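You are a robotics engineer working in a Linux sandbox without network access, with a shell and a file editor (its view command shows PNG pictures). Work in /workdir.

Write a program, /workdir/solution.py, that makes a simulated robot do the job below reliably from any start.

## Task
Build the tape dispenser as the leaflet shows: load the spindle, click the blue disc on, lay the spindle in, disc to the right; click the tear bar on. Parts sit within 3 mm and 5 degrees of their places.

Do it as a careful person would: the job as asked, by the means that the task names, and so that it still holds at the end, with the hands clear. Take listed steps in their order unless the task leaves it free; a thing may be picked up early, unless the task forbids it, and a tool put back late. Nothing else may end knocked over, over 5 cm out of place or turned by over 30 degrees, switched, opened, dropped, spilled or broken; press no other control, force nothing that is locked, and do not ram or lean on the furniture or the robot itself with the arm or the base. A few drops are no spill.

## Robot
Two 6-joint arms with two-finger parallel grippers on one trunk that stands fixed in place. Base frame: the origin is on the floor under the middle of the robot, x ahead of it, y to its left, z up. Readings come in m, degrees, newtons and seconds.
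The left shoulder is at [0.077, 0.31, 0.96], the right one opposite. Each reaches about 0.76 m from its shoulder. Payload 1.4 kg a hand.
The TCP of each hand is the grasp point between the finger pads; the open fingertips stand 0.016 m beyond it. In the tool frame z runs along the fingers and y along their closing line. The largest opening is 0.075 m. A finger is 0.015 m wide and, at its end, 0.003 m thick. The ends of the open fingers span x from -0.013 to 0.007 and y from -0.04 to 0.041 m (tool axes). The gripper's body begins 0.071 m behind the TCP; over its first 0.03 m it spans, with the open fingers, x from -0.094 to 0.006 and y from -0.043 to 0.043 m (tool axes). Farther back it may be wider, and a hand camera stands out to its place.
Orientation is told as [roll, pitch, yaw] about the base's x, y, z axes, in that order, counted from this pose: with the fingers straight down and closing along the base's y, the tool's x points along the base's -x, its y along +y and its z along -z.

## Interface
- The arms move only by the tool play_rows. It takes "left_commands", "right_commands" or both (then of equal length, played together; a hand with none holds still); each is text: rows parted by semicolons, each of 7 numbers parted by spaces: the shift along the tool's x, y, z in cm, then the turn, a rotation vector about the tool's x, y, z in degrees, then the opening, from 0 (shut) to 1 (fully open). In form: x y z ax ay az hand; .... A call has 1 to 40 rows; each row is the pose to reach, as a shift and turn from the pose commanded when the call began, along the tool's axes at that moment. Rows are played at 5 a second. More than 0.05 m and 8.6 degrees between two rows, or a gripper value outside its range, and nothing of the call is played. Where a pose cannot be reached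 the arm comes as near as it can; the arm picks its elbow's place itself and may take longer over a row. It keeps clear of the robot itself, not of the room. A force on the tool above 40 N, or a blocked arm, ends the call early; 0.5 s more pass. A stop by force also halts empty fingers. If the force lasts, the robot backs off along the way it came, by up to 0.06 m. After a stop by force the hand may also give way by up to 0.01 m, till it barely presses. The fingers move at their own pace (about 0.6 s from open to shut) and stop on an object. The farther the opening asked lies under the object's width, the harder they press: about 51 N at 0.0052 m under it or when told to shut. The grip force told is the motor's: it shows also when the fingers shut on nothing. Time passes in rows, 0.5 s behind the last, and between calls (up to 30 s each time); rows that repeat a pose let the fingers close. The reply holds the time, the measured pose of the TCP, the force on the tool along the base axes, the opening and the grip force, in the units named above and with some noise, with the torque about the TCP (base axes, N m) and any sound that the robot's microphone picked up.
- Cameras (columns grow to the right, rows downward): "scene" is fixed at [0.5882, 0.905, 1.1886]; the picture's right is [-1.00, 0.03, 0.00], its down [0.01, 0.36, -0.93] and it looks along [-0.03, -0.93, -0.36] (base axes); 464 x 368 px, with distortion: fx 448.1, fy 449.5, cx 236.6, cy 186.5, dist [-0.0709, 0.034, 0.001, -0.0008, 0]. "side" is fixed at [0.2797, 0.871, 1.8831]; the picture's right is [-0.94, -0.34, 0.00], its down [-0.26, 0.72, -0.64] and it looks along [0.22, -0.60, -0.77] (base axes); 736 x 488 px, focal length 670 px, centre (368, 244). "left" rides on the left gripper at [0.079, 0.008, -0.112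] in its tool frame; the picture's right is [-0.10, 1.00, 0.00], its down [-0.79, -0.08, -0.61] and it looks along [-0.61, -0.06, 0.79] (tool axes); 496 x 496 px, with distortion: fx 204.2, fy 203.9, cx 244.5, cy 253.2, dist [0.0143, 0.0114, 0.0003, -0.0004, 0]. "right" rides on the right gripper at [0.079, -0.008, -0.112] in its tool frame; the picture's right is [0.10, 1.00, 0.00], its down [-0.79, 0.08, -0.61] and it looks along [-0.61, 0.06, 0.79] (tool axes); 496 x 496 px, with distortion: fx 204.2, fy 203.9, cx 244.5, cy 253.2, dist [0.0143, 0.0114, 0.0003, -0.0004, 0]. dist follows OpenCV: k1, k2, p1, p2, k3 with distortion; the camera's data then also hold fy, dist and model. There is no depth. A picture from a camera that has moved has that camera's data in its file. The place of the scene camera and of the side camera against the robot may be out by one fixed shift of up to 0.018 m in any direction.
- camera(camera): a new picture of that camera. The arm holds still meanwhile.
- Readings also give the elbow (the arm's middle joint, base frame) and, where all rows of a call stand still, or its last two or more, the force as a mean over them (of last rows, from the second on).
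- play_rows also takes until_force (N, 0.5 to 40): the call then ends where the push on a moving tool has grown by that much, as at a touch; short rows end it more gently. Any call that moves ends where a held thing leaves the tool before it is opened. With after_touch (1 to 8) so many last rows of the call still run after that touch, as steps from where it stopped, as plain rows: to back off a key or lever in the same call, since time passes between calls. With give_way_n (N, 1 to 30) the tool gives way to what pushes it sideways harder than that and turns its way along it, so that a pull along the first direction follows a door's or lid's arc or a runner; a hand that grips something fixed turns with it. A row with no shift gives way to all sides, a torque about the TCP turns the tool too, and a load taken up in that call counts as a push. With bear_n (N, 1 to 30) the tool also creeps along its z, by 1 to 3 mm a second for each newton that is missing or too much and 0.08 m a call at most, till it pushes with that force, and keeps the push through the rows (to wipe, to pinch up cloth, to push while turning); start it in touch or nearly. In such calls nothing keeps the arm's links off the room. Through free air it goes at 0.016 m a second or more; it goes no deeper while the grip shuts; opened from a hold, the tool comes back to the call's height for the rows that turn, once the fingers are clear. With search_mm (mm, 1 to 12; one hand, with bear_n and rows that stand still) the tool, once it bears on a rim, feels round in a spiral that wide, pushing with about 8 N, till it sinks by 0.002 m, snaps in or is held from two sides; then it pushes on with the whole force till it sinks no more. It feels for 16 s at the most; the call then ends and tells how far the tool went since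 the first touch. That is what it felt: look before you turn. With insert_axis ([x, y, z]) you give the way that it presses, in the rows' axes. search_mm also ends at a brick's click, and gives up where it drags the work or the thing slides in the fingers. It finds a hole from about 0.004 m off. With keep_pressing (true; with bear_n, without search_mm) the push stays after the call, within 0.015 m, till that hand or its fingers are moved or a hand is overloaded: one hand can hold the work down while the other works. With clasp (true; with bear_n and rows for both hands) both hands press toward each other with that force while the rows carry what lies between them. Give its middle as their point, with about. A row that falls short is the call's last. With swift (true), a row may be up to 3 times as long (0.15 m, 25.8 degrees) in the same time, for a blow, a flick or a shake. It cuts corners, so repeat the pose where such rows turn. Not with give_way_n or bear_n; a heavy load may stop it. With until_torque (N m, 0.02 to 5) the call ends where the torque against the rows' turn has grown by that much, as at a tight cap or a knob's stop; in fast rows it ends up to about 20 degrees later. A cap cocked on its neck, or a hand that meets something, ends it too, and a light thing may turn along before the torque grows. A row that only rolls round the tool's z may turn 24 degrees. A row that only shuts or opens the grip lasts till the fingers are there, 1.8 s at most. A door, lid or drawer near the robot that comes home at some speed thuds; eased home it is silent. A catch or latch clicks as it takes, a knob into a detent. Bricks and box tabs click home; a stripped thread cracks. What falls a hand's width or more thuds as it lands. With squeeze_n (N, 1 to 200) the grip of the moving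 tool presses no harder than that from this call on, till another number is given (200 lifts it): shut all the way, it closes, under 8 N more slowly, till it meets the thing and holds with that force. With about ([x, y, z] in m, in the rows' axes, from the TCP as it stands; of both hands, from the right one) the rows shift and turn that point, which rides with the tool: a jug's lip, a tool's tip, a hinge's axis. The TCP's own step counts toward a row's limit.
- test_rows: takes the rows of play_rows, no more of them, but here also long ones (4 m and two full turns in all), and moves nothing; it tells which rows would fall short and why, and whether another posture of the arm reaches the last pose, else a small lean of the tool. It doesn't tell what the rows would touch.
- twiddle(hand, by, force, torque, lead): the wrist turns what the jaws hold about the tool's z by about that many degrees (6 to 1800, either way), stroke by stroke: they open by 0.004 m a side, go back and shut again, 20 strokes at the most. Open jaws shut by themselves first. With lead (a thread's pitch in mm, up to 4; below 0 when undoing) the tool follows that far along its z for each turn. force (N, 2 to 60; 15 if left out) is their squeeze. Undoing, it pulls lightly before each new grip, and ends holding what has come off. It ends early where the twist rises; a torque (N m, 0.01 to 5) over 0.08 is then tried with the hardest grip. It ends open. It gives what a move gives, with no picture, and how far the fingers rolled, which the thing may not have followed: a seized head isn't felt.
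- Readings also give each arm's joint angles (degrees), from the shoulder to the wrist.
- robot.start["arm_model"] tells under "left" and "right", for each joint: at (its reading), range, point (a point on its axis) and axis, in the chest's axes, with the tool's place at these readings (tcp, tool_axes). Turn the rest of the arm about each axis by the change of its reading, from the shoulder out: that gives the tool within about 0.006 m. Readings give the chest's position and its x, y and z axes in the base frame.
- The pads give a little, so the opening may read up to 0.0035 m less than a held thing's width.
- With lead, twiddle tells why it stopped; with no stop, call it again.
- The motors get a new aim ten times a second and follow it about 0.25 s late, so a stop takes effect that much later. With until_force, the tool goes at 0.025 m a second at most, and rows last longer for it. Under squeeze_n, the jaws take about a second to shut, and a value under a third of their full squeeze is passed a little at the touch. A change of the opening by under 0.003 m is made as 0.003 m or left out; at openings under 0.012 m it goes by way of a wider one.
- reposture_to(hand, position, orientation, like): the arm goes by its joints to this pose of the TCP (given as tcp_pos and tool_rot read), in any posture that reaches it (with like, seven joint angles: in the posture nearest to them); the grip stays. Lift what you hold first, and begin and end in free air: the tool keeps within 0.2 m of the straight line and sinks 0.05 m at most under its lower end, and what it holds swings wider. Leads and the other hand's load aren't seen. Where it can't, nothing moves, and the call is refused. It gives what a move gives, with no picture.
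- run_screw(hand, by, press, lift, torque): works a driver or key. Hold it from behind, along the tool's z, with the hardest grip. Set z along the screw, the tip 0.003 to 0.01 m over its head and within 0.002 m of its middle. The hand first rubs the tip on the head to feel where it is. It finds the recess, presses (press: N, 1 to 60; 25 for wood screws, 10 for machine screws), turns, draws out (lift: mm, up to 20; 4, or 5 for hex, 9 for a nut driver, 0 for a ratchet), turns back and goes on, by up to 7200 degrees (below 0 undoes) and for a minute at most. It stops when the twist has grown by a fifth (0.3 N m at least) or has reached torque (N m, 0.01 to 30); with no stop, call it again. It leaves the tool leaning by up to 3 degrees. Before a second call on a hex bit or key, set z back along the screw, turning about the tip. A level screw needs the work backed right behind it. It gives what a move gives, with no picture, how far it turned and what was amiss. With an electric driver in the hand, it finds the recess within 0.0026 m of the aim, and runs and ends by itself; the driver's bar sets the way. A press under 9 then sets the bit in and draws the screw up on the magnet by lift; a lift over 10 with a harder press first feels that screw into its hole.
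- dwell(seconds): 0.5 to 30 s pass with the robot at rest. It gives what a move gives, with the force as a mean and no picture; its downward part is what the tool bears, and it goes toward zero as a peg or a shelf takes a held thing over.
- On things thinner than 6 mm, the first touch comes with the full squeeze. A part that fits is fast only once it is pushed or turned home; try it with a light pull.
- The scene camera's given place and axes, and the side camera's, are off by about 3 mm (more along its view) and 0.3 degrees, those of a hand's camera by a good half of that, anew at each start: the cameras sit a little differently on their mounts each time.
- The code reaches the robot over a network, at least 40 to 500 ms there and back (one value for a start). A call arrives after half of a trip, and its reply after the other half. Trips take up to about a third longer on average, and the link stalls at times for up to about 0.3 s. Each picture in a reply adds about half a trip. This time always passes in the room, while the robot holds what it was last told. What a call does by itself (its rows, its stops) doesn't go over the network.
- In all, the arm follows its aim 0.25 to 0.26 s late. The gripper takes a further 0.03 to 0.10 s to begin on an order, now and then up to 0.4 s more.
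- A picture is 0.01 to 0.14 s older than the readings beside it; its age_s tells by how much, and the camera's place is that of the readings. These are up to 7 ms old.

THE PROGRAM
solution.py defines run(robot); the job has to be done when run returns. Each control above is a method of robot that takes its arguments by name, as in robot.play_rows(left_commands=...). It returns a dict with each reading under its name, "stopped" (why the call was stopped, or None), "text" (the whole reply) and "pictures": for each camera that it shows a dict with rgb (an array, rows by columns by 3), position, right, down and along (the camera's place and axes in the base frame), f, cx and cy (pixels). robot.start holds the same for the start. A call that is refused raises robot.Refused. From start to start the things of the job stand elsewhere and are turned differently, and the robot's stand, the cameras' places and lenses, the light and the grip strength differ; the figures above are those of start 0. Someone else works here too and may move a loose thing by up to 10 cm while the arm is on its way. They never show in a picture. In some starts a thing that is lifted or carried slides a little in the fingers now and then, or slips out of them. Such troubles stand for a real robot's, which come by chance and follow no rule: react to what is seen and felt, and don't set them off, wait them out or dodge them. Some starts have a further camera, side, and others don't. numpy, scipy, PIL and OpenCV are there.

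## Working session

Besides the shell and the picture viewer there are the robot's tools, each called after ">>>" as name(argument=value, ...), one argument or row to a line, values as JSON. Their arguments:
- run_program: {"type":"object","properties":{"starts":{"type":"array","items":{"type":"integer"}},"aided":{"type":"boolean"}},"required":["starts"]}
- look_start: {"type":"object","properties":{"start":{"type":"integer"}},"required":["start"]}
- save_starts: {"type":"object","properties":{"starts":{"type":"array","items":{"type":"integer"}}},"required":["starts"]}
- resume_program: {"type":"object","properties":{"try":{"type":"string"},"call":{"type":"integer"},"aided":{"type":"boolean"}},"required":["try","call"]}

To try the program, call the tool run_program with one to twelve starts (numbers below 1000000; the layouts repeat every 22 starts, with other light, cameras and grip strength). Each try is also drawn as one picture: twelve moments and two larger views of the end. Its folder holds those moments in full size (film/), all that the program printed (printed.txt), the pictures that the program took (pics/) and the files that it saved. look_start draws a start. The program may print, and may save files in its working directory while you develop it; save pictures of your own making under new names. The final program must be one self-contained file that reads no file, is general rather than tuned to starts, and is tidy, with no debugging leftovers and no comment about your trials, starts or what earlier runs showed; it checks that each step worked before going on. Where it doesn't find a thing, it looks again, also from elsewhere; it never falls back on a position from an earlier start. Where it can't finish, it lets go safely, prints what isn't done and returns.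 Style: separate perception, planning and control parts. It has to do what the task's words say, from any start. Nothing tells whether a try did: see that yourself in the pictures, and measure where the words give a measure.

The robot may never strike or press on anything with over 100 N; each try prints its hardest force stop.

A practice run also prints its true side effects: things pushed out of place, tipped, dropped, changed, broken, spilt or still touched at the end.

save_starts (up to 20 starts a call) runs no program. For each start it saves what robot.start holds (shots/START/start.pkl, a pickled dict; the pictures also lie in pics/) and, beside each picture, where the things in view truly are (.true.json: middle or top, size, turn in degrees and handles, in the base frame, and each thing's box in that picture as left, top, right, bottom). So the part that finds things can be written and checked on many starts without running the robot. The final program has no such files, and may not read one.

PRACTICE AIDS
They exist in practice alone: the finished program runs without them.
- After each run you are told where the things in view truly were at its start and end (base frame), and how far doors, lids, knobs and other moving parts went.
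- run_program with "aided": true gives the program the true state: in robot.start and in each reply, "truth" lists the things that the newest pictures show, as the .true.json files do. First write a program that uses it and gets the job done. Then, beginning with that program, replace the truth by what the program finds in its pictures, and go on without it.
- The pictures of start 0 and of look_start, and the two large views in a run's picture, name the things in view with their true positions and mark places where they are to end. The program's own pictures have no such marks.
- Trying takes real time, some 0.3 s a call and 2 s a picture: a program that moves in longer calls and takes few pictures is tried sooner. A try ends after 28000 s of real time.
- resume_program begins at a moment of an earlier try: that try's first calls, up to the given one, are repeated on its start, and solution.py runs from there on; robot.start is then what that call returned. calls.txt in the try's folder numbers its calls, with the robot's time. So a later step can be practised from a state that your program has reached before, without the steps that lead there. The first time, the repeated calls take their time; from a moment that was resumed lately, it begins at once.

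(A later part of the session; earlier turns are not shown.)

View /workdir/v/a.png

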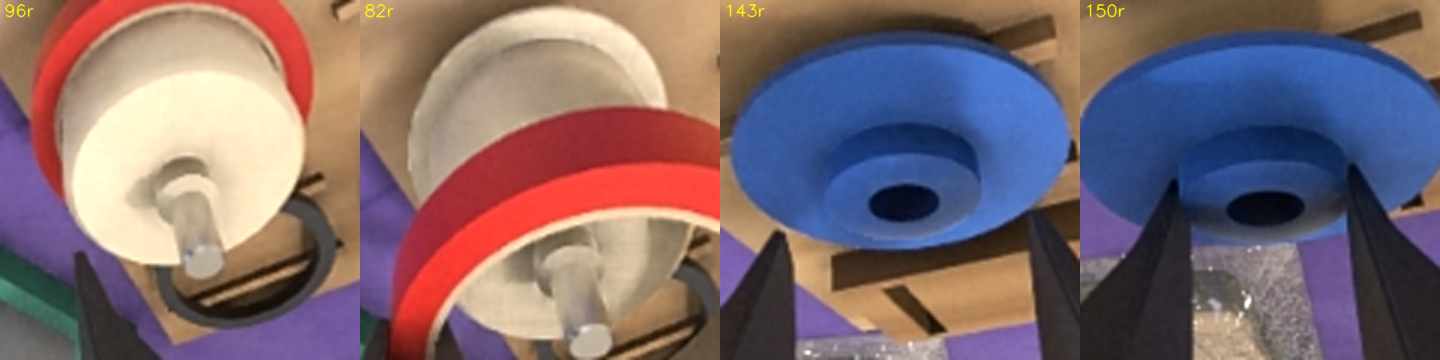

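```bash
cd /workdir; wc -l src/*.py dev/*.py; cat src/a_geometry.py src/b_models.py
```

```text
   149 src/a_geometry.py
   269 src/b_models.py
   180 src/c_filter.py
   257 src/d_vision.py
   225 src/e_finder.py
   170 src/f_planning.py
   195 src/g_arm.py
    95 src/h_hands.py
    37 dev/dl.py
    26 dev/e1.py
    12 dev/e2.py
    11 dev/e3.py
     5 dev/e4.py
    13 dev/e5.py
    18 dev/e6.py
     5 dev/ed.py
    42 dev/fing.py
   112 dev/harness.py
    17 dev/k1.py
     6 dev/k2.py
     5 dev/mk.py
    15 dev/p1.py
    14 dev/p2.py
    18 dev/rec.py
    12 dev/show.py
    25 dev/survey.py
    15 dev/t1.py
    15 dev/t10.py
    10 dev/t11.py
    13 dev/t12.py
    18 dev/t13.py
    13 dev/t14.py
    12 dev/t2.py
    14 dev/t3.py
    13 dev/t4.py
     3 dev/t5.py
    17 dev/t6.py
     8 dev/t7.py
     8 dev/t8.py
     9 dev/t9.py
  2101 total
"""Builds the tape dispenser with two arms and their hand cameras.

Geometry    poses, solid shapes, the parts, the hand and the arm
Perception  one filter over all parts and the arms' errors, fed by edges in the pictures
Planning    grips, resting places and collision-free paths
Control     arm moves, picking, fitting, and the job's steps with their checks
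"""
from collections import namedtuple
from functools import lru_cache
from itertools import product

import cv2
import numpy as np
from scipy.spatial import ConvexHull
from scipy.spatial.transform import Rotation

# ======================================================================================
# Geometry
# ======================================================================================

MM = 1e-3
DEG = np.pi / 180
X, Y, Z = np.eye(3)
SIDES = ("left", "right")
SIGN = {"left": 1, "right": -1}
DOWN = np.diag([-1.0, 1.0, -1.0])


def unit(v):
    return v / np.linalg.norm(v, axis=-1, keepdims=True)


def rotation(vector):
    return Rotation.from_rotvec(np.reshape(vector, (-1, 3))).as_matrix().reshape(np.shape(vector) + (3,))


def pose(R=np.eye(3), p=(0, 0, 0)):
    """A 4 x 4 pose, or a stack of them."""
    R, p = np.asarray(R, float), np.asarray(p, float)
    T = np.zeros(np.broadcast_shapes(R.shape[:-2], p.shape[:-1]) + (4, 4))
    T[..., :3, :3], T[..., :3, 3], T[..., 3, 3] = R, p, 1
    return T


def shift(x=0.0, y=0.0, z=0.0):
    return pose(p=np.stack(np.broadcast_arrays(x, y, z), -1))


def turn(axis, degrees):
    return pose(rotation(np.multiply.outer(np.asarray(degrees) * DEG, axis)))


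def inverse(T):
    R = np.swapaxes(T[..., :3, :3], -1, -2)
    return pose(R, -(R @ T[..., :3, 3:])[..., 0])


def apply(T, points):
    if np.ndim(points) == 1:
        return T[..., :3, :3] @ points + T[..., :3, 3]
    return points @ np.swapaxes(T[..., :3, :3], -1, -2) + T[..., None, :3, 3]


def twist_of(T):
    """The shift and the rotation vector of a pose."""
    return np.concatenate([T[..., :3, 3], Rotation.from_matrix(T[..., :3, :3]).as_rotvec()], -1)


def pose_of(twist):
    return pose(rotation(twist[..., 3:]), twist[..., :3])


def adjoint(T):
    """Carries a small twist from the frame T into the frame that T is given in."""
    R = T[:3, :3]
    return np.block([[R, np.cross(T[:3, 3], R.T).T], [np.zeros((3, 3)), R]])


def angle_between(a, b):
    return np.arccos(np.clip(np.sum(unit(a) * unit(b), -1), -1, 1)) / DEG


def frame(first, second, axes):
    """The rotation whose two named axes point along the first direction and as near the second as can be."""
    a, b = axes
    R = np.zeros(np.broadcast_shapes(np.shape(first), np.shape(second)) + (3,))
    R[..., a] = unit(first)
    R[..., b] = unit(second - np.sum(second * R[..., a], -1, keepdims=True) * R[..., a])
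    R[..., 3 - a - b] = np.cross(R[..., (4 - a - b) % 3], R[..., (5 - a - b) % 3])
    return R


def tool_pose(position, roll_pitch_yaw):
    return pose(Rotation.from_euler("xyz", roll_pitch_yaw, degrees=True).as_matrix() @ DOWN, position)


class Kinematics:
    """One arm: base turn, shoulder, elbow, wrist pitch, wrist yaw and roll."""

    UPPER, FORE, FORE_OFFSET, WRIST, SHOULDER = 0.264, 0.245, 0.06, 0.074, 0.02
    TOOL = np.array([0.044, 0, 0.1663])
    LINKS = np.array([[0, 0, 0], [SHOULDER, 0, 0], [0, 0, UPPER], [-FORE_OFFSET, 0, FORE], [0, 0, WRIST], [0, 0, 0]])
    AXES = np.array([Z, Y, Y, Y, -X, Z])
    LIMITS = np.array([[-140, 140], [-88, 118], [2, 175], [-88, 88], [-88, 88], [-118, 118]]) * DEG

    def __init__(self, start, side):
        points = start["arm_model"][side]["point"]
        self.root = np.array([*points[0][:2], points[1][2]]) + start["chest position"]

    def chain(self, q):
        """The tool's pose, and each joint's point and axis, for one set of angles or a stack."""
        q = np.asarray(q)
        R = np.broadcast_to(np.eye(3), q.shape[:-1] + (3, 3))
        p, points, axes = self.root, [], []
        for j, (link, axis) in enumerate(zip(self.LINKS, self.AXES)):
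            p = p + R @ link
            points.append(p)
            axes.append(R @ axis)
            R = R @ rotation(np.multiply.outer(q[..., j], axis))
        return pose(R, p + R @ self.TOOL), np.stack(points, -2), np.stack(axes, -2)

    def forward(self, q):
        return self.chain(q)[0]

    def jacobian(self, q, point):
        """How a point that rides with the tool shifts, and how the tool turns, with each joint."""
        _, points, axes = self.chain(q)
        return np.r_[np.cross(axes, point - points).T, axes.T]

    def solve(self, T):
        """The angles for a pose or a stack. Out of reach, the elbow comes out beyond straight."""
        wrist = T[..., :3, 3] - T[..., :3, :3] @ self.TOOL - self.root
        base = np.arctan2(wrist[..., 1], wrist[..., 0])
        R = rotation(np.multiply.outer(-base, Z)) @ T[..., :3, :3]
        yaw = np.arcsin(np.clip(R[..., 1, 2], -1, 1))
        pitch = np.arctan2(R[..., 0, 2], R[..., 2, 2]) % (2 * np.pi)
        roll = np.arctan2(R[..., 1, 0], R[..., 1, 1])
        out = np.hypot(wrist[..., 0], wrist[..., 1]) - self.SHOULDER - self.WRIST * np.sin(pitch)
        up = wrist[..., 2] - self.WRIST * np.cos(pitch)
        fore, crook = np.hypot(self.FORE, self.FORE_OFFSET), np.arctan2(self.FORE_OFFSET, self.FORE)
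        bend = np.arccos(np.clip((out**2 + up**2 - self.UPPER**2 - fore**2) / (2 * self.UPPER * fore), -1, 1))
        shoulder = np.arctan2(out, up) - np.arctan2(fore * np.sin(bend), self.UPPER + fore * np.cos(bend))
        return np.stack([base, shoulder, bend + crook, pitch - shoulder - bend - crook, yaw, roll], -1)

    def margin(self, q):
        """Degrees left to the nearest joint limit or to a stretched elbow."""
        limits = self.LIMITS.copy()
        limits[2, 0] = 30 * DEG
        return np.minimum(q - limits[:, 0], limits[:, 1] - q).min(-1) / DEG


CLOTH, WOOD, GREEN, BLUE, RED, YELLOW, CREAM, BLACK, GREY, STEEL, HAND = range(11)
FAR = 9.0


class Polytope:
    def __init__(self, corners):
        self.corners = np.array(corners, float) * MM
        planes = np.unique(np.round(ConvexHull(self.corners).equations, 7), axis=0)
        self.normals, self.offsets = planes[:, :3], -planes[:, 3:]

    def span(self, eye, rays):
        """Where each ray enters and leaves."""
        slope = self.normals @ rays.T + 1e-12
        reach = (self.offsets - self.normals @ eye[:, None]) / slope
        return np.where(slope < 0, reach, -FAR).max(0), np.where(slope > 0, reach, FAR).min(0)

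    def distance(self, points):
        return (self.normals @ points.T - self.offsets).max(0)


class Cylinder:
    def __init__(self, diameter, low, high, at):
        self.at, self.radius, self.low, self.high = np.array(at) * MM, diameter / 2 * MM, low * MM, high * MM
        self.corners = np.array([[*(self.at - self.radius), self.low], [*(self.at + self.radius), self.high]])

    def span(self, eye, rays):
        offset = eye[:2] - self.at
        a, b = rays[:, 0] ** 2 + rays[:, 1] ** 2 + 1e-12, rays[:, :2] @ offset
        square = b * b - a * (offset @ offset - self.radius**2)
        half = np.sqrt(np.maximum(square, 0))
        caps = (np.array([[self.low], [self.high]]) - eye[2]) / (rays[:, 2] + 1e-12)
        enter = np.where(square > 0, np.maximum((-b - half) / a, caps.min(0)), FAR)
        return enter, np.minimum((-b + half) / a, caps.max(0))

    def distance(self, points):
        outward = np.hypot(*(points[:, :2] - self.at).T) - self.radius
        return np.maximum(outward, np.maximum(self.low - points[:, 2], points[:, 2] - self.high))


class Shape:
    """Coloured solids with holes, built from sizes in mm. A piece without colour is a hole in the last solid."""

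    def __init__(self):
        self.solids, self.lines, self.circles, self.walls = [], [], [], []
        self.low, self.high = np.full(3, FAR), np.full(3, -FAR)

    def add(self, piece, colour):
        if colour is None:
            self.solids[-1][2].append(piece)
        else:
            self.solids.append((piece, colour, []))
            self.low, self.high = np.minimum(self.low, piece.corners.min(0)), np.maximum(self.high, piece.corners.max(0))
        return self

    def prism(self, outline, low, high, colour=None, axis=2, edges=True):
        bottom, top = (np.insert(np.array(outline, float), axis, level, 1) for level in (low, high))
        if edges:
            ends = np.r_[np.roll(bottom, 1, 0), np.roll(top, 1, 0), top]
            self.lines += list(np.stack([np.r_[bottom, top, bottom], ends], 1) * MM)
        return self.add(Polytope(np.r_[bottom, top]), colour)

    def box(self, x, y, length, width, low, high, colour=None, edges=True):
        outline = [(x + i * length / 2, y + j * width / 2) for i, j in ((-1, -1), (1, -1), (1, 1), (-1, 1))]
        return self.prism(outline, low, high, colour, edges=edges)

    def cylinder(self, diameter, low, high, colour=None, at=(0, 0), rims=(True, True)):
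        piece = Cylinder(diameter, low, high, at)
        self.circles += [(*piece.at, z, piece.radius) for z, rim in zip((piece.low, piece.high), rims) if rim]
        if colour is not None and rims[0]:
            self.walls.append(piece)
        return self.add(piece, colour)

    @property
    def middle(self):
        return (self.low + self.high) / 2

    @property
    def radius(self):
        return np.linalg.norm(self.high - self.low) / 2

    def cast(self, eye, rays):
        """The range and the colour at which each ray first meets the shape."""
        ranges, colours = np.full(len(rays), FAR), np.full(len(rays), CLOTH)
        for piece, colour, holes in self.solids:
            enter, leave = piece.span(eye, rays)
            for hole in holes:
                first, last = hole.span(eye, rays)
                enter = np.where((first <= enter + 1e-6) & (last > enter), last, enter)
            hit = (enter < leave - 1e-6) & (enter > 0) & (enter < ranges)
            ranges[hit], colours[hit] = enter[hit], colour
        return ranges, colours

    def distance(self, points):
        """A lower bound of each point's distance from the shape; negative inside."""
        nearest = np.full(len(points), FAR)
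        for piece, _, holes in self.solids:
            gap = piece.distance(points)
            for hole in holes:
                gap = np.maximum(gap, -hole.distance(points))
            nearest = np.minimum(nearest, gap)
        return nearest

    def edges(self, spacing, eye=None):
        """Points along the edges with their directions; given an eye, also along the outlines of round walls."""
        lines = list(self.lines)
        for wall in self.walls if eye is not None else ():
            toward = eye[:2] - wall.at
            spread = np.arccos(min(1, wall.radius / np.linalg.norm(toward)))
            for angle in np.arctan2(toward[1], toward[0]) + np.array([-spread, spread]):
                foot = wall.at + wall.radius * np.array([np.cos(angle), np.sin(angle)])
                lines.append(np.array([(*foot, wall.low), (*foot, wall.high)]))
        points, directions = [np.zeros((0, 3))], [np.zeros((0, 3))]
        for start, end in lines:
            count = round(np.linalg.norm(end - start) / spacing)
            points.append(start + np.outer((np.arange(count) + 0.5) / max(count, 1), end - start))
            directions.append(np.tile(end - start, (count, 1)))
        for *centre, radius in self.circles:
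            angle = np.linspace(0, 2 * np.pi, round(2 * np.pi * radius / spacing), endpoint=False)
            points.append(centre + radius * np.c_[np.cos(angle), np.sin(angle), 0 * angle])
            directions.append(np.c_[-np.sin(angle), np.cos(angle), 0 * angle])
        return np.concatenate(points), unit(np.concatenate(directions))


class Kind:
    """A sort of thing: its shape, the turns that leave it the same, and the ways in which it can lie."""

    def __init__(self, shape, colours, symmetry, tilts=((X, 0),)):
        self.shape, self.colours, self.symmetry = shape, np.atleast_1d(colours), symmetry
        self.round = len(symmetry) > 2
        self.outline = shape.edges(6 * MM)[0]
        self.rests = [turn(axis, degrees) for axis, degrees in tilts]
        for rest in self.rests:
            rest[2, 3] = -apply(rest, self.outline)[:, 2].min()
            rest[:2, 3] = -(rest[:3, :3] @ shape.middle)[:2]


# The base's x runs from its post to its back, so the dispenser's right is -y.
SLOT_X, SLOT_Y, SLOT_FLOOR, BASE_TOP = 35, 48.5, 12, 30
POST_X, POST_TOP, RIDGE_TOP = -88, 88, 97
BOARD_TOP, HOLDER_X, HOLDER_Y, HOLDER_TOP = 8, 70, 28, 24
SOCKET, SOCKET_TOP, KEY_DEPTH = (-60, -60), 43.7, 9
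PLATE_TOP, NOTCH_FLOOR = 93, 70
KEY_FOOT, FLANGE_TOP, DRUM_TOP, BOSS_TOP, SPINDLE_TOP, PIN = 26, 38.5, 99.8, 114, 139, 12
BAR_TOP, BLADE_TOP = 15, 19.5


def base_shape():
    shape = Shape().box(0, 0, 210, 132, 2, BASE_TOP, GREEN)
    for side in (-1, 1):
        shape.box(SLOT_X, side * SLOT_Y, 57.4, 8.8, SLOT_FLOOR, BASE_TOP)
    shape.box(POST_X, 0, 22, 70, BASE_TOP, POST_TOP, GREEN).box(POST_X, 0, 5.6, 57.4, POST_TOP, RIDGE_TOP, GREEN)
    return shape.box(POST_X - 11.1, 0, 0.2, 60, 45, 75.5, STEEL)


def plate_board_shape():
    shape = Shape().box(0, 0, 240, 150, 1.5, BOARD_TOP, WOOD).box(HOLDER_X, 0, 70, 100, BOARD_TOP, HOLDER_TOP, WOOD)
    for side in (-1, 1):
        shape.box(-20 + side * 24.2, 0, 5, 92, BOARD_TOP, 16, WOOD)
    return shape


def roll_board_shape():
    shape = Shape().box(0, 0, 250, 240, 1.5, BOARD_TOP, WOOD).box(*SOCKET, 49.4, 49.4, BOARD_TOP, SOCKET_TOP, WOOD)
    shape.box(*SOCKET, 25.3, 25.3, SOCKET_TOP - KEY_DEPTH, SOCKET_TOP)
    shape.cylinder(13.5, BOARD_TOP, SOCKET_TOP - KEY_DEPTH, at=SOCKET)
    for x, y in ((-60, 60), (65, 60), (65, -60)):
        for side in (-1, 1):
            shape.box(x + side * 24.2, y, 5, 100, BOARD_TOP, 16, WOOD)
    return shape


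def plate_shape():
    def mirrored(half):
        return half + [(-x, z) for x, z in half[::-1]]

    shape = Shape().prism(mirrored([(27, 0), (28, 1), (28, 38), (20.3, PLATE_TOP)]), -4, 4, GREY, axis=1)
    shape.prism(mirrored([(10.5, PLATE_TOP), (6.5, PLATE_TOP - 7)]), -4, 4, axis=1)
    return shape.prism(mirrored([(6.5, PLATE_TOP - 7), (6.5, NOTCH_FLOOR + 3), (3.2, NOTCH_FLOOR)]), -4, 4, axis=1)


def spindle_shape():
    shape = Shape().cylinder(PIN, 0, KEY_FOOT, STEEL).cylinder(28, KEY_FOOT, 35.5, CREAM, rims=(False, False))
    shape.cylinder(90, 35.5, FLANGE_TOP, CREAM).cylinder(73.5, FLANGE_TOP, 96, CREAM, rims=(True, False))
    shape.cylinder(69.6, 96, DRUM_TOP, CREAM, rims=(False, True)).cylinder(17.4, DRUM_TOP, BOSS_TOP, CREAM)
    return shape.cylinder(PIN, BOSS_TOP, SPINDLE_TOP, STEEL)


def roll_shape(colour):
    shape = Shape().cylinder(97, -12, 12, colour).cylinder(80.5, -12, 12)
    return shape.cylinder(80.5, -12, 12, WOOD, rims=(False, False)).cylinder(76, -12, 12)


def disc_shape():
    shape = Shape().cylinder(90, 0, 4, BLUE).cylinder(19, 0, 4, rims=(False, False))
    return shape.cylinder(42, 4, 14, BLUE).cylinder(19, 0, 14)


def bar_shape():
    shape = Shape().box(0, 0, 18, 70, 0, BAR_TOP, BLACK).box(0, 0, 6.6, 58.4, 0, RIDGE_TOP - POST_TOP)
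    return shape.box(0, 0, 1.2, 64, BAR_TOP, BLADE_TOP, STEEL, edges=False)


ONCE, TWICE, ROUND = turn(Z, [0]), turn(Z, [0, 180]), turn(Z, np.arange(0, 360, 15))
RING = np.r_[ROUND, turn(X, 180) @ ROUND]
PLATE = Kind(plate_shape(), GREY, TWICE, ((X, 0), (X, 90)))
KINDS = {
    "base": Kind(base_shape(), GREEN, ONCE),
    "spindle": Kind(spindle_shape(), CREAM, ROUND, ((X, 0), (X, 99))),
    "red roll": Kind(roll_shape(RED), RED, RING, ((X, 0), (X, 90))),
    "yellow roll": Kind(roll_shape(YELLOW), YELLOW, RING, ((X, 0), (X, 90))),
    "disc": Kind(disc_shape(), BLUE, ROUND, ((X, 0), (X, 180))),
    "roll board": Kind(roll_board_shape(), WOOD, ONCE),
    "plate board": Kind(plate_board_shape(), WOOD, ONCE),
    "first plate": PLATE,
    "second plate": PLATE,
    "spacer": Kind(Shape().cylinder(92, -5, 5, BLACK).cylinder(76, -5, 5), BLACK, RING),
    "tear bar": Kind(bar_shape(), BLACK, TWICE, ((Y, 0), (Y, 90))),
}
FIXTURES, PLATES = ("base", "plate board", "roll board"), ("first plate", "second plate")

# A finger from its tip up, in mm along the tool's z: how thick it is, and the x of its far edge.
FULL_OPENING, FINGER_TIP, FINGER_FRONT = 0.075, 16, 8
FINGER_BACK = np.array([(16, 3), (-10, 6), (-17, 8), (-54, 24)])
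FINGER_EDGE = np.array([(16, -6), (2, -13), (-21, -29), (-48, -50), (-63, -62)])
# The two lines that bound an open finger in its own camera's picture (x, y beyond the gripping face, z).
FINGER_OUTLINE = (
    [(10.35, 19.74, -52), (10.1, 15.94, -42), (9.86, 12.01, -32), (9.66, 8.92, -24), (9.49, 6.12, -17),
     (9.31, 4.65, -10), (9.01, 2.85, 2), (8.86, 1.96, 8), (8.72, 0.46, 14)],
    [(-5.5, 0.09, 15), (-8.5, -0.33, 9), (-12, -0.93, 2), (-19.4, -0.85, -8), (-29, -0.49, -21), (-50, 0.21, -48)],
)


def finger_profile(table, z):
    return np.interp(-z, -table[:, 0], table[:, 1])


def hand_shape(opening, side):
    """What the hand hides from the cameras, a little enlarged."""
    shape, half = Shape(), opening / 2 / MM
    section = [(9, 6, 18), (-9, 6, 18), (9, 27, -52), (-58, 27, -52), (9, 27, -76), (-72, 27, -76)]
    for k in (-1, 1):
        shape.add(Polytope([(x, k * (half + y), z) for x, back, z in section for y in (-2, back)]), HAND)
    shape.box(-15, SIGN[side] * (half - 17), 48, 42, -78, -62, HAND, edges=False)
    return shape.box(-44, 0, 106, 90, -92, -73, HAND, edges=False).box(-44, 0, 64, 64, -200, -92, HAND, edges=False)


def finger_outline():
    """The open fingers' outline, each line drawn so that its normal points away from the finger."""
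    shape = Shape()
    for k in (-1, 1):
        for line in FINGER_OUTLINE:
            path = ((np.array(line) + 37.45 * Y) * (1, k, 1))[::-k] * MM
            shape.lines += list(np.stack([path[:-1], path[1:]], 1))
    return shape


@lru_cache
def hand_spheres(opening):
    """The hand as spheres (x, y, z, radius) for clearance checks."""
    half, spheres = opening / 2 / MM, []
    for z in (16, 12, 8, 4, 0, -5, -11, -18, -26, -35, -45, -55, -65):
        far, slack = finger_profile(FINGER_EDGE, z), max(0, -z / 20)
        for x in np.linspace(far, FINGER_FRONT, 2 + int((FINGER_FRONT - far) / (5 - z / 6))):
            spheres += [(x, k * (half + y), z, slack) for k in (-1, 1) for y in (0, finger_profile(FINGER_BACK, z))]
    spheres += [(x, y, -78, 13) for x in np.linspace(-84, -4, 6) for y in np.linspace(-36, 36, 5)]
    spheres += [(-44, 0, z, 38) for z in (-115, -140, -166)] + [(84, 0, -120, 26), (45, 0, -125, 24), (10, 0, -120, 24)]
    return np.array(spheres) * MM
```

```bash
cd /workdir; cat src/c_filter.py src/d_vision.py
```

```text
# ======================================================================================
# Perception
# ======================================================================================

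TABLE_HEIGHT = 0.75


def spread(shift_mm, turn_degrees):
    """Standard deviations of a twist."""
    return np.r_[np.broadcast_to(shift_mm, 3) * MM, np.broadcast_to(turn_degrees, 3) * DEG]


def read_pose(reply, side):
    return tool_pose(reply[side + "_tcp_pos"], reply[side + "_tool_rot"])


def camera_pose(picture):
    axes = np.array([picture["right"], picture["down"], picture["along"]]).T
    return pose(Rotation.from_matrix(axes).as_matrix(), picture["position"])


class Node:
    """A frame that rides on its parent. Its error is a small twist in its own axes."""

    def __init__(self, parent, local, slot):
        self.parent, self.local, self.slot = parent, local, slot

    def basis(self):
        return np.eye(6)

    def nudge(self, step):
        self.local = self.local @ pose_of(step)


class Joints(Node):
    """The frame at the end of an arm. Its error is an offset in each joint's reading."""

    def __init__(self, parent, kinematics, slot):
        super().__init__(parent, pose(), slot)
        self.kinematics, self.angles, self.offsets = kinematics, np.zeros(6), np.zeros(6)

    def basis(self):
        jacobian = self.kinematics.jacobian(self.angles + self.offsets, self.local[:3, 3])
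        return np.kron(np.eye(2), self.local[:3, :3].T) @ jacobian

    def nudge(self, step):
        self.offsets = self.offsets + step
        self.local = self.kinematics.forward(self.angles + self.offsets)


class Scene:
    """Where the things, the hands and their cameras are, with one covariance for all (a Kalman filter)."""

    JOINT_OFFSET, ROOT, MOUNT = 2.5 * DEG, spread(2, 0.3), spread((1.2, 1.2, 2), 0.12)
    SAG, SAG_RANGE = spread(1.5, 0.3), 1.5  # what offsets don't explain, and over how many radians it changes
    BACKLASH = np.array([0.16, 0, 0, 0, 0.07, 0.06]) * DEG
    PLAY, FLEX = spread(0.6, 0.08), spread(0.25, 0.03)  # what changes with each move, and with each newton of push

    def __init__(self, start):
        self.nodes, self.found, self.opening = {}, set(), dict.fromkeys(SIDES, FULL_OPENING)
        self.kinematics = {side: Kinematics(start, side) for side in SIDES}
        self.mounts = {side: inverse(read_pose(start, side)) @ camera_pose(start["pictures"][side]) for side in SIDES}
        deviations = []

        def add(name, kind, parent, local, deviation):
            self.nodes[name] = kind(parent, local, slice(6 * len(self.nodes), 6 * len(self.nodes) + 6))
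            deviations.append(np.broadcast_to(deviation, 6))

        add("table", Node, None, shift(z=TABLE_HEIGHT), spread((0, 0, 3), (0.1, 0.1, 0)))
        for side in SIDES:
            add(side + " root", Node, None, pose(), self.ROOT)
            add(side + " joints", Joints, side + " root", self.kinematics[side], self.JOINT_OFFSET)
            add(side + " sag", Node, side + " joints", pose(), self.SAG)
            add(side, Node, side + " sag", pose(), self.PLAY)
            add(side + " camera", Node, side, self.mounts[side], self.MOUNT)
        for name in KINDS:
            add(name, Node, "table", pose(), 0)
        self.covariance = np.diag(np.concatenate(deviations) ** 2)
        for side in SIDES:
            self.read_arm(side, read_pose(start, side))

    def pose(self, name):
        if name is None:
            return pose()
        return self.pose(self.nodes[name].parent) @ self.nodes[name].local

    def relative(self, name, to):
        return inverse(self.pose(to)) @ self.pose(name)

    def ancestors(self, name):
        parent = self.nodes[name].parent
        return [] if parent is None else [parent] + self.ancestors(parent)

    def known(self):
        return [name for name in KINDS if name in self.found]

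    def riders(self, name):
        """The thing and all that rides on it."""
        return [other for other in self.known() if name in [other] + self.ancestors(other)]

    def sensitivity(self, name, to):
        """How the filter's errors add up to the error of one frame against another, in the first one's axes."""
        rows, own = np.zeros((6, len(self.covariance))), inverse(self.pose(name))
        for sign, end in ((1, name), (-1, to)):
            for link in [end] + self.ancestors(end):
                node = self.nodes[link]
                rows[:, node.slot] += sign * adjoint(own @ self.pose(link)) @ node.basis()
        return rows

    def uncertainty(self, name, to):
        rows = self.sensitivity(name, to)
        return rows @ self.covariance @ rows.T

    def nudge(self, step):
        for node in self.nodes.values():
            node.nudge(step[node.slot])

    def save(self):
        return {name: dict(vars(node)) for name, node in self.nodes.items()}, self.covariance.copy(), set(self.found)

    def restore(self, saved):
        for name, values in saved[0].items():
            vars(self.nodes[name]).update(values)
        self.covariance, self.found = saved[1].copy(), set(saved[2])

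    def read_arm(self, side, reading):
        """Takes the tool's pose as the motors read it. Gives the angles of the links, which trail the motors."""
        joints, sag, motors = self.nodes[side + " joints"], self.nodes[side + " sag"], self.kinematics[side].solve(reading)
        angles = np.clip(joints.angles, motors - self.BACKLASH, motors + self.BACKLASH)
        keep = np.exp(-np.linalg.norm(angles - joints.angles) / self.SAG_RANGE)
        joints.angles = angles
        joints.nudge(0)
        sag.local = pose_of(keep * twist_of(sag.local))
        self.covariance[sag.slot] *= keep
        self.covariance[:, sag.slot] *= keep
        self.loosen(side + " sag", self.SAG * np.sqrt(1 - keep**2))
        return angles

    def flex(self, side, push):
        """After a move, the hand is a little off where the links should hold it, the more so under a downward push."""
        up = self.pose(side + " sag")[2, :3]
        self.put(side, side + " sag", pose(p=up * self.FLEX[2] * push), np.hypot(self.PLAY, self.FLEX * push))

    def angles_for(self, side, tool):
        """The joint angles at which the hand truly has this pose."""
        end = inverse(self.pose(side + " root")) @ tool @ inverse(self.nodes[side + " sag"].local)
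        return self.kinematics[side].solve(end) - self.nodes[side + " joints"].offsets

    def hand_at(self, side, angles):
        end = self.kinematics[side].forward(angles + self.nodes[side + " joints"].offsets)
        return self.pose(side + " root") @ end @ self.nodes[side + " sag"].local

    def loosen(self, name, deviation, about=np.eye(4)):
        """The frame may have moved by about that much, at and along the axes of a pose on it."""
        slot, change = self.nodes[name].slot, adjoint(about) * deviation
        self.covariance[slot, slot] += change @ change.T

    def put(self, name, parent, local, deviation):
        """Starts a thing's estimate afresh."""
        node = self.nodes[name]
        node.parent, node.local = parent, local
        self.covariance[node.slot] = self.covariance[:, node.slot] = 0
        self.loosen(name, deviation)
        self.found.add(name)

    def attach(self, name, parent):
        """From now on the thing rides on this parent."""
        node, change = self.nodes[name], np.eye(len(self.covariance))
        change[node.slot] = self.sensitivity(name, parent)
        node.local, node.parent = self.relative(name, parent), parent
        self.covariance = change @ self.covariance @ change.T

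    def constrain(self, rows, errors, deviations):
        """Takes in measurements: rows times the filter's error equal errors, within deviations."""
        gain = self.covariance @ rows.T
        gain = gain @ np.linalg.inv(rows @ gain + np.diag(np.square(deviations)))
        self.nudge(gain @ errors)
        self.covariance = self.covariance - gain @ rows @ self.covariance


# Ranges of log(red / green), log(blue / green) and log(green), after balancing the picture on the cloth.
COLOUR_RANGES = {
    CLOTH: ((0.08, 0.33), (0.36, 0.9), (0, 6)),
    WOOD: ((0.125, 0.38), (-0.6, -0.195), (0, 6)),
    GREEN: ((-2, -0.27), (-0.45, 0.12), (0, 6)),
    BLUE: ((-2, -0.08), (0.25, 1.2), (0, 6)),
    RED: ((0.36, 3), (-0.35, 0.3), (0, 6)),
    YELLOW: ((0.0, 0.5), (-4, -0.55), (0, 6)),
    CREAM: ((-0.04, 0.125), (-0.26, -0.02), (4.45, 6)),
    BLACK: ((-0.16, 0.16), (-0.2, 0.22), (0, 4.8)),
    GREY: ((-0.22, 0.1), (-0.12, 0.22), (3.7, 5.5)),
    STEEL: ((-0.15, 0.13), (-0.23, 0.2), (4.2, 6)),
    HAND: ((-0.12, 0.12), (-0.17, 0.17), (0, 5)),
}
RED_SHEEN = (0.14, 0.5), (-0.11, 0.1), (4.9, 6)
CLOTH_RGB = np.array([96, 78, 136], "f4")


def colour_maps(rgb):
    """For each pixel and each colour, how well they agree (0 to 1)."""

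    def features(image):
        logs = np.log(np.maximum(image, 0) + 6)
        return logs[..., 0] - logs[..., 1], logs[..., 2] - logs[..., 1], logs[..., 1]

    def agreement(values, ranges):
        depth = np.min([np.minimum(v - low, high - v) for v, (low, high) in zip(values, ranges)], 0)
        return np.clip(depth / 0.04 + 0.5, 0, 1)

    smooth = cv2.GaussianBlur(rgb, (0, 0), 0.7)
    cloth = agreement(features(smooth), COLOUR_RANGES[CLOTH]) > 0.5
    if cloth.sum() > 2000:
        gain = CLOTH_RGB / np.median(smooth[cloth], 0)
        smooth = smooth * gain / gain[1]
    values = features(smooth)
    maps = np.stack([agreement(values, COLOUR_RANGES[colour]) for colour in range(HAND + 1)], -1).astype("f4")
    maps[..., RED] = np.maximum(maps[..., RED], agreement(values, RED_SHEEN))
    return maps


class View:
    """An undistorted picture of a hand camera. Points and rays are in the camera's axes."""

    def __init__(self, picture, side, scene):
        self.side, self.camera = side, side + " camera"
        self.focal = np.array([picture["f"], picture.get("fy", picture["f"])])
        self.centre = np.array([picture["cx"], picture["cy"]])
        self.size = np.array(picture["rgb"].shape[1::-1])
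        matrix = np.r_[np.c_[np.diag(self.focal), self.centre], [Z]]
        maps = cv2.initUndistortRectifyMap(matrix, np.array(picture.get("dist", np.zeros(5)), float), None, matrix,
                                           tuple(self.size), cv2.CV_32FC1)
        self.rgb = cv2.remap(picture["rgb"].astype("f4"), *maps, cv2.INTER_CUBIC, borderMode=cv2.BORDER_REPLICATE)
        self.colours = colour_maps(self.rgb)
        self.hands = {hand: hand_shape(scene.opening[hand], hand) for hand in SIDES}
        self.beyond = ~self.shows(np.stack(maps, -1), 3)
        self.hidden = self.beyond | self.render([(self.hands[side], scene.relative(side, self.camera))])

    def project(self, points):
        return points[..., :2] / np.maximum(points[..., 2:], 1e-3) * self.focal + self.centre

    def rays(self, pixels):
        return unit(np.c_[(pixels - self.centre) / self.focal, np.ones(len(pixels))])

    def shows(self, pixels, border=0):
        return ((pixels >= border) & (pixels <= self.size - 1 - border)).all(-1)

    def lookup(self, image, pixels):
        column, row = np.moveaxis(np.clip(np.round(pixels), 0, self.size - 1).astype(int), -1, 0)
        return image[row, column]

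    def cast(self, bodies, rays):
        """The range, the colour and the body's number where each ray first meets one of the bodies."""
        ranges, colours, owners = np.full(len(rays), FAR), np.full(len(rays), CLOTH), np.full(len(rays), -1)
        for number, (shape, T) in enumerate(bodies):
            middle = T[:3, :3] @ shape.middle + T[:3, 3]
            outside = middle @ middle - shape.radius**2
            near = np.flatnonzero(rays @ middle > (np.sqrt(outside) if outside > 0 else -FAR))
            if len(near):
                reach, colour = shape.cast(-T[:3, 3] @ T[:3, :3], rays[near] @ T[:3, :3])
                first = reach < ranges[near]
                ranges[near[first]], colours[near[first]], owners[near[first]] = reach[first], colour[first], number
        return ranges, colours, owners

    def render(self, bodies, step=3):
        """A mask of the pixels that the bodies cover."""
        rows, columns = np.mgrid[1:self.size[1]:step, 1:self.size[0]:step]
        covered = self.cast(bodies, self.rays(np.c_[columns.ravel(), rows.ravel()]))[2] >= 0
        mask = np.kron(covered.reshape(rows.shape), np.ones((step, step), bool))
        return np.pad(mask, (0, step), "edge")[:self.size[1], :self.size[0]]


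class Edges:
    """Points on the edges of one frame's shape, with the places in the picture that may belong to each."""

    def __init__(self, name, points, pixels, normals, behind, ahead, outward):
        self.name, self.points, self.pixels, self.normals = name, points, pixels, normals
        self.behind, self.ahead, self.outward = behind, ahead, outward
        self.places = self.merits = self.width = None

    def keep(self, chosen):
        fields = self.points, self.pixels, self.normals, self.behind, self.ahead, self.outward
        return Edges(self.name, *(field[chosen] for field in fields))

    def search(self, view, reach, avoid):
        """Looks along each normal for steps in the picture, best with the expected colours on either side."""
        steps = np.arange(-reach - 3, reach + 3.01, 0.5)
        grid = (self.pixels[:, None] + steps[:, None] * self.normals[:, None]).astype("f4")
        along = (self.normals[:, None, ::-1] * (1, -1)).astype("f4")
        profile = sum(cv2.remap(view.rgb, grid + k * along, None, cv2.INTER_CUBIC, borderMode=cv2.BORDER_REPLICATE)
                      for k in (-1, 0, 1)) / 3
        slope, expected, peak = np.zeros((3,) + profile.shape[:2])
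        slope[:, 2:-2] = np.linalg.norm(profile[:, 4:] + profile[:, 3:-1] - profile[:, 1:-3] - profile[:, :-4], axis=2) / 3
        colours, each = view.lookup(view.colours, grid), np.arange(len(grid))
        behind, ahead = colours[each, :, self.behind], colours[each, :, self.ahead]
        change = np.maximum(behind[:, :-8] - behind[:, 8:], 0) + np.maximum(ahead[:, 8:] - ahead[:, :-8], 0)
        crease = np.maximum(behind[:, :-8], behind[:, 8:]) / 2
        expected[:, 4:-4] = np.where((self.behind != self.ahead)[:, None], change**2 / 4, crease) + 0.02
        peak[:, 6:-6] = (slope[:, 6:-6] >= slope[:, 5:-7]) & (slope[:, 6:-6] > slope[:, 7:-5])
        merit = peak * expected * slope**2 / (slope**2 + 64) * ~view.lookup(avoid, grid)
        best = np.clip(np.argsort(-merit, 1)[:, :4], 1, len(steps) - 2)
        before, at, after = (slope[each[:, None], best + k] for k in (-1, 0, 1))
        fraction = np.clip(0.5 * (before - after) / np.minimum(before - 2 * at + after, -1e-6), -0.5, 0.5)
        self.places = steps[best] + fraction / 2 + np.sum(self.normals * self.pixels, 1)[:, None]
        self.merits = merit[each[:, None], best]
        return self

    def pull(self, pixels, width):
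        """How far each point is drawn along its normal, and how surely (0 to 1)."""
        gaps = self.places - np.sum(self.normals * pixels, 1)[:, None]
        weights = self.merits * np.exp(-0.5 * (gaps / width) ** 2)
        total = weights.sum(1)
        return (weights * gaps).sum(1) / (total + 1e-12), total / (total + 0.1)


class Fit:
    """Fits the scene to the edges in one picture. The filter's covariance changes only at commit."""

    STAGES = ((30, (14, 10, 7, 5)), (10, (5, 3.5, 2.5, 1.8)), (3, (1.4, 1.0, 0.7, 0.7)))
    FINGERS = finger_outline()

    def __init__(self, scene, view):
        self.scene, self.view, self.matched = scene, view, {}
        self.moved = np.zeros(len(scene.covariance))
        self.information = np.zeros_like(scene.covariance)

    def save(self):
        return self.scene.save(), self.moved.copy(), dict(self.matched)

    def restore(self, saved):
        self.scene.restore(saved[0])
        self.moved, self.matched = saved[1].copy(), dict(saved[2])

    def put(self, name, parent, local, deviation):
        self.scene.put(name, parent, local, deviation)
        self.moved[self.scene.nodes[name].slot] = 0

    def bodies(self):
        scene, view = self.scene, self.view
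        shapes = {name: KINDS[name].shape for name in scene.known()} | view.hands
        return {name: (shape, scene.relative(name, view.camera)) for name, shape in shapes.items()}

    def in_picture(self, shape, T, spacing):
        """A shape's edge points within the picture: in its own axes, as pixels, their normals and ranges."""
        eye = -T[:3, 3] @ T[:3, :3]
        points, directions = shape.edges(spacing * np.linalg.norm(eye - shape.middle) / self.view.focal[0], eye)
        seen = apply(T, points)
        pixels = self.view.project(seen)
        along = self.view.project(apply(T, points + 1e-4 * directions)) - pixels + 1e-12
        good = (seen[:, 2] > 0.03) & self.view.shows(pixels, 4) & ~self.view.lookup(self.view.beyond, pixels)
        return points[good], pixels[good], unit(along[good, ::-1] * (1, -1)), np.linalg.norm(seen[good], axis=1)

    def edges(self, name, bodies, creases):
        """The thing's edges that should be in sight."""
        points, pixels, normals, ranges = self.in_picture(*bodies[name], 3)
        beside = pixels + np.multiply.outer((-0.02, 0.02, -1.5, 1.5, -3.5, 3.5), normals)
        hits = self.view.cast(list(bodies.values()), self.view.rays(beside.reshape(-1, 2)))
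        reach, colours, owners = (field.reshape(6, -1) for field in hits)
        seen = (reach[:2].max(0) > ranges - 0.4 * MM) & (np.abs(reach[:2] - ranges).min(0) < MM)
        own = owners == list(bodies).index(name)
        plain = (colours[2:] == colours[2]).all(0)
        useful = (colours[2:4] != HAND).all(0) & ((colours[2] != colours[3]) | (plain & creases))
        edges = Edges(name, points, pixels, normals, colours[2], colours[3], 1.0 * own[2] - own[3])
        return edges.keep(seen & useful)

    def finger_edges(self):
        points, directions = self.FINGERS.edges(2 * MM)
        T = self.scene.relative(self.view.side, self.view.camera)
        pixels = self.view.project(apply(T, points))
        normals = unit((self.view.project(apply(T, points + 1e-4 * directions)) - pixels)[:, ::-1] * (1, -1))
        ahead = self.view.lookup(self.view.colours, pixels + 6 * normals).argmax(1)
        edges = Edges(self.view.side, points, pixels, normals, np.full(len(points), HAND), ahead, np.ones(len(points)))
        return edges.keep(ahead <= CREAM)

    def equations(self, edges):
        """What the edges say on the twist of their frame against the camera."""
        T = self.scene.relative(edges.name, self.view.camera)
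        seen = apply(T, edges.points)
        gaps, sureness = edges.pull(self.view.project(seen), edges.width)
        scaled = edges.normals * self.view.focal / seen[:, 2:]
        slope = np.c_[scaled, -np.sum(scaled * seen[:, :2], 1) / seen[:, 2]] @ T[:3, :3]
        rows = np.c_[slope, np.cross(edges.points, slope), edges.outward, edges.outward * np.linalg.norm(slope, axis=1)]
        weights = sureness / (edges.width**2 * (1 + sureness.sum() / 100))
        matrix, vector = rows.T @ (rows * weights[:, None]), rows.T @ (weights * gaps)
        # An outline may look wider or narrower all round by a fraction of a pixel, and be so by a fraction of a mm.
        share = matrix[:6, 6:] @ np.linalg.inv(matrix[6:, 6:] + np.diag([0.3**-2, (0.2 * MM) ** -2]))
        return matrix[:6, :6] - share @ matrix[6:, :6], vector[:6] - share @ vector[6:]

    def solve(self, active, widths):
        scene = self.scene
        rows = {name: scene.sensitivity(name, self.view.camera) for name in self.matched}
        for width in widths:
            for edges in active:
                edges.width = width
            self.information, pull = np.zeros_like(scene.covariance), np.zeros_like(self.moved)
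            for name, edges in self.matched.items():
                matrix, vector = self.equations(edges)
                self.information += rows[name].T @ matrix @ rows[name]
                pull += rows[name].T @ vector
            moved = np.linalg.solve(np.eye(len(pull)) + scene.covariance @ self.information,
                                    scene.covariance @ (pull + self.information @ self.moved))
            scene.nudge(moved - self.moved)
            self.moved = moved

    def run(self, names, first_stage=1, fingers=False):
        """Draws these things onto their edges, from coarse to fine. What was matched before keeps its say."""
        view = self.view
        for reach, widths in self.STAGES[first_stage:]:
            bodies = self.bodies()
            active = [self.edges(name, bodies, creases=reach < 5) for name in names]
            active = [edges.search(view, reach, view.hidden) for edges in active if len(edges.points) > 5]
            if fingers and len((edges := self.finger_edges()).points) > 20:
                active.append(edges.search(view, min(reach, 10), view.beyond))
            self.drop(names)
            self.matched |= {edges.name: edges for edges in active}
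            self.solve(active, widths)

    def drop(self, names):
        self.matched = {name: edges for name, edges in self.matched.items() if name not in names}

    def support(self, names, creases=False):
        """For each edge point of these things that should be in sight, how surely it is there."""
        bodies, sure = self.bodies(), [np.zeros(0)]
        for edges in (self.edges(name, bodies, creases) for name in names):
            if len(edges.points):
                sureness = edges.search(self.view, 3, self.view.hidden).pull(edges.pixels, 0.8)[1]
                inward = -np.where(edges.outward < 0, -1, 1)[:, None] * edges.normals
                own, each = np.where(edges.outward < 0, edges.ahead, edges.behind), np.arange(len(sureness))
                colour = [self.view.lookup(self.view.colours, edges.pixels + k * inward)[each, own] for k in (1, 2, 3)]
                sure.append(sureness * (0.3 + 0.7 * np.max(colour, 0)))
        return np.concatenate(sure)

    def commit(self):
        covariance = self.scene.covariance
        covariance = np.linalg.solve(np.eye(len(covariance)) + covariance @ self.information, covariance)
        self.scene.covariance = (covariance + covariance.T) / 2
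```

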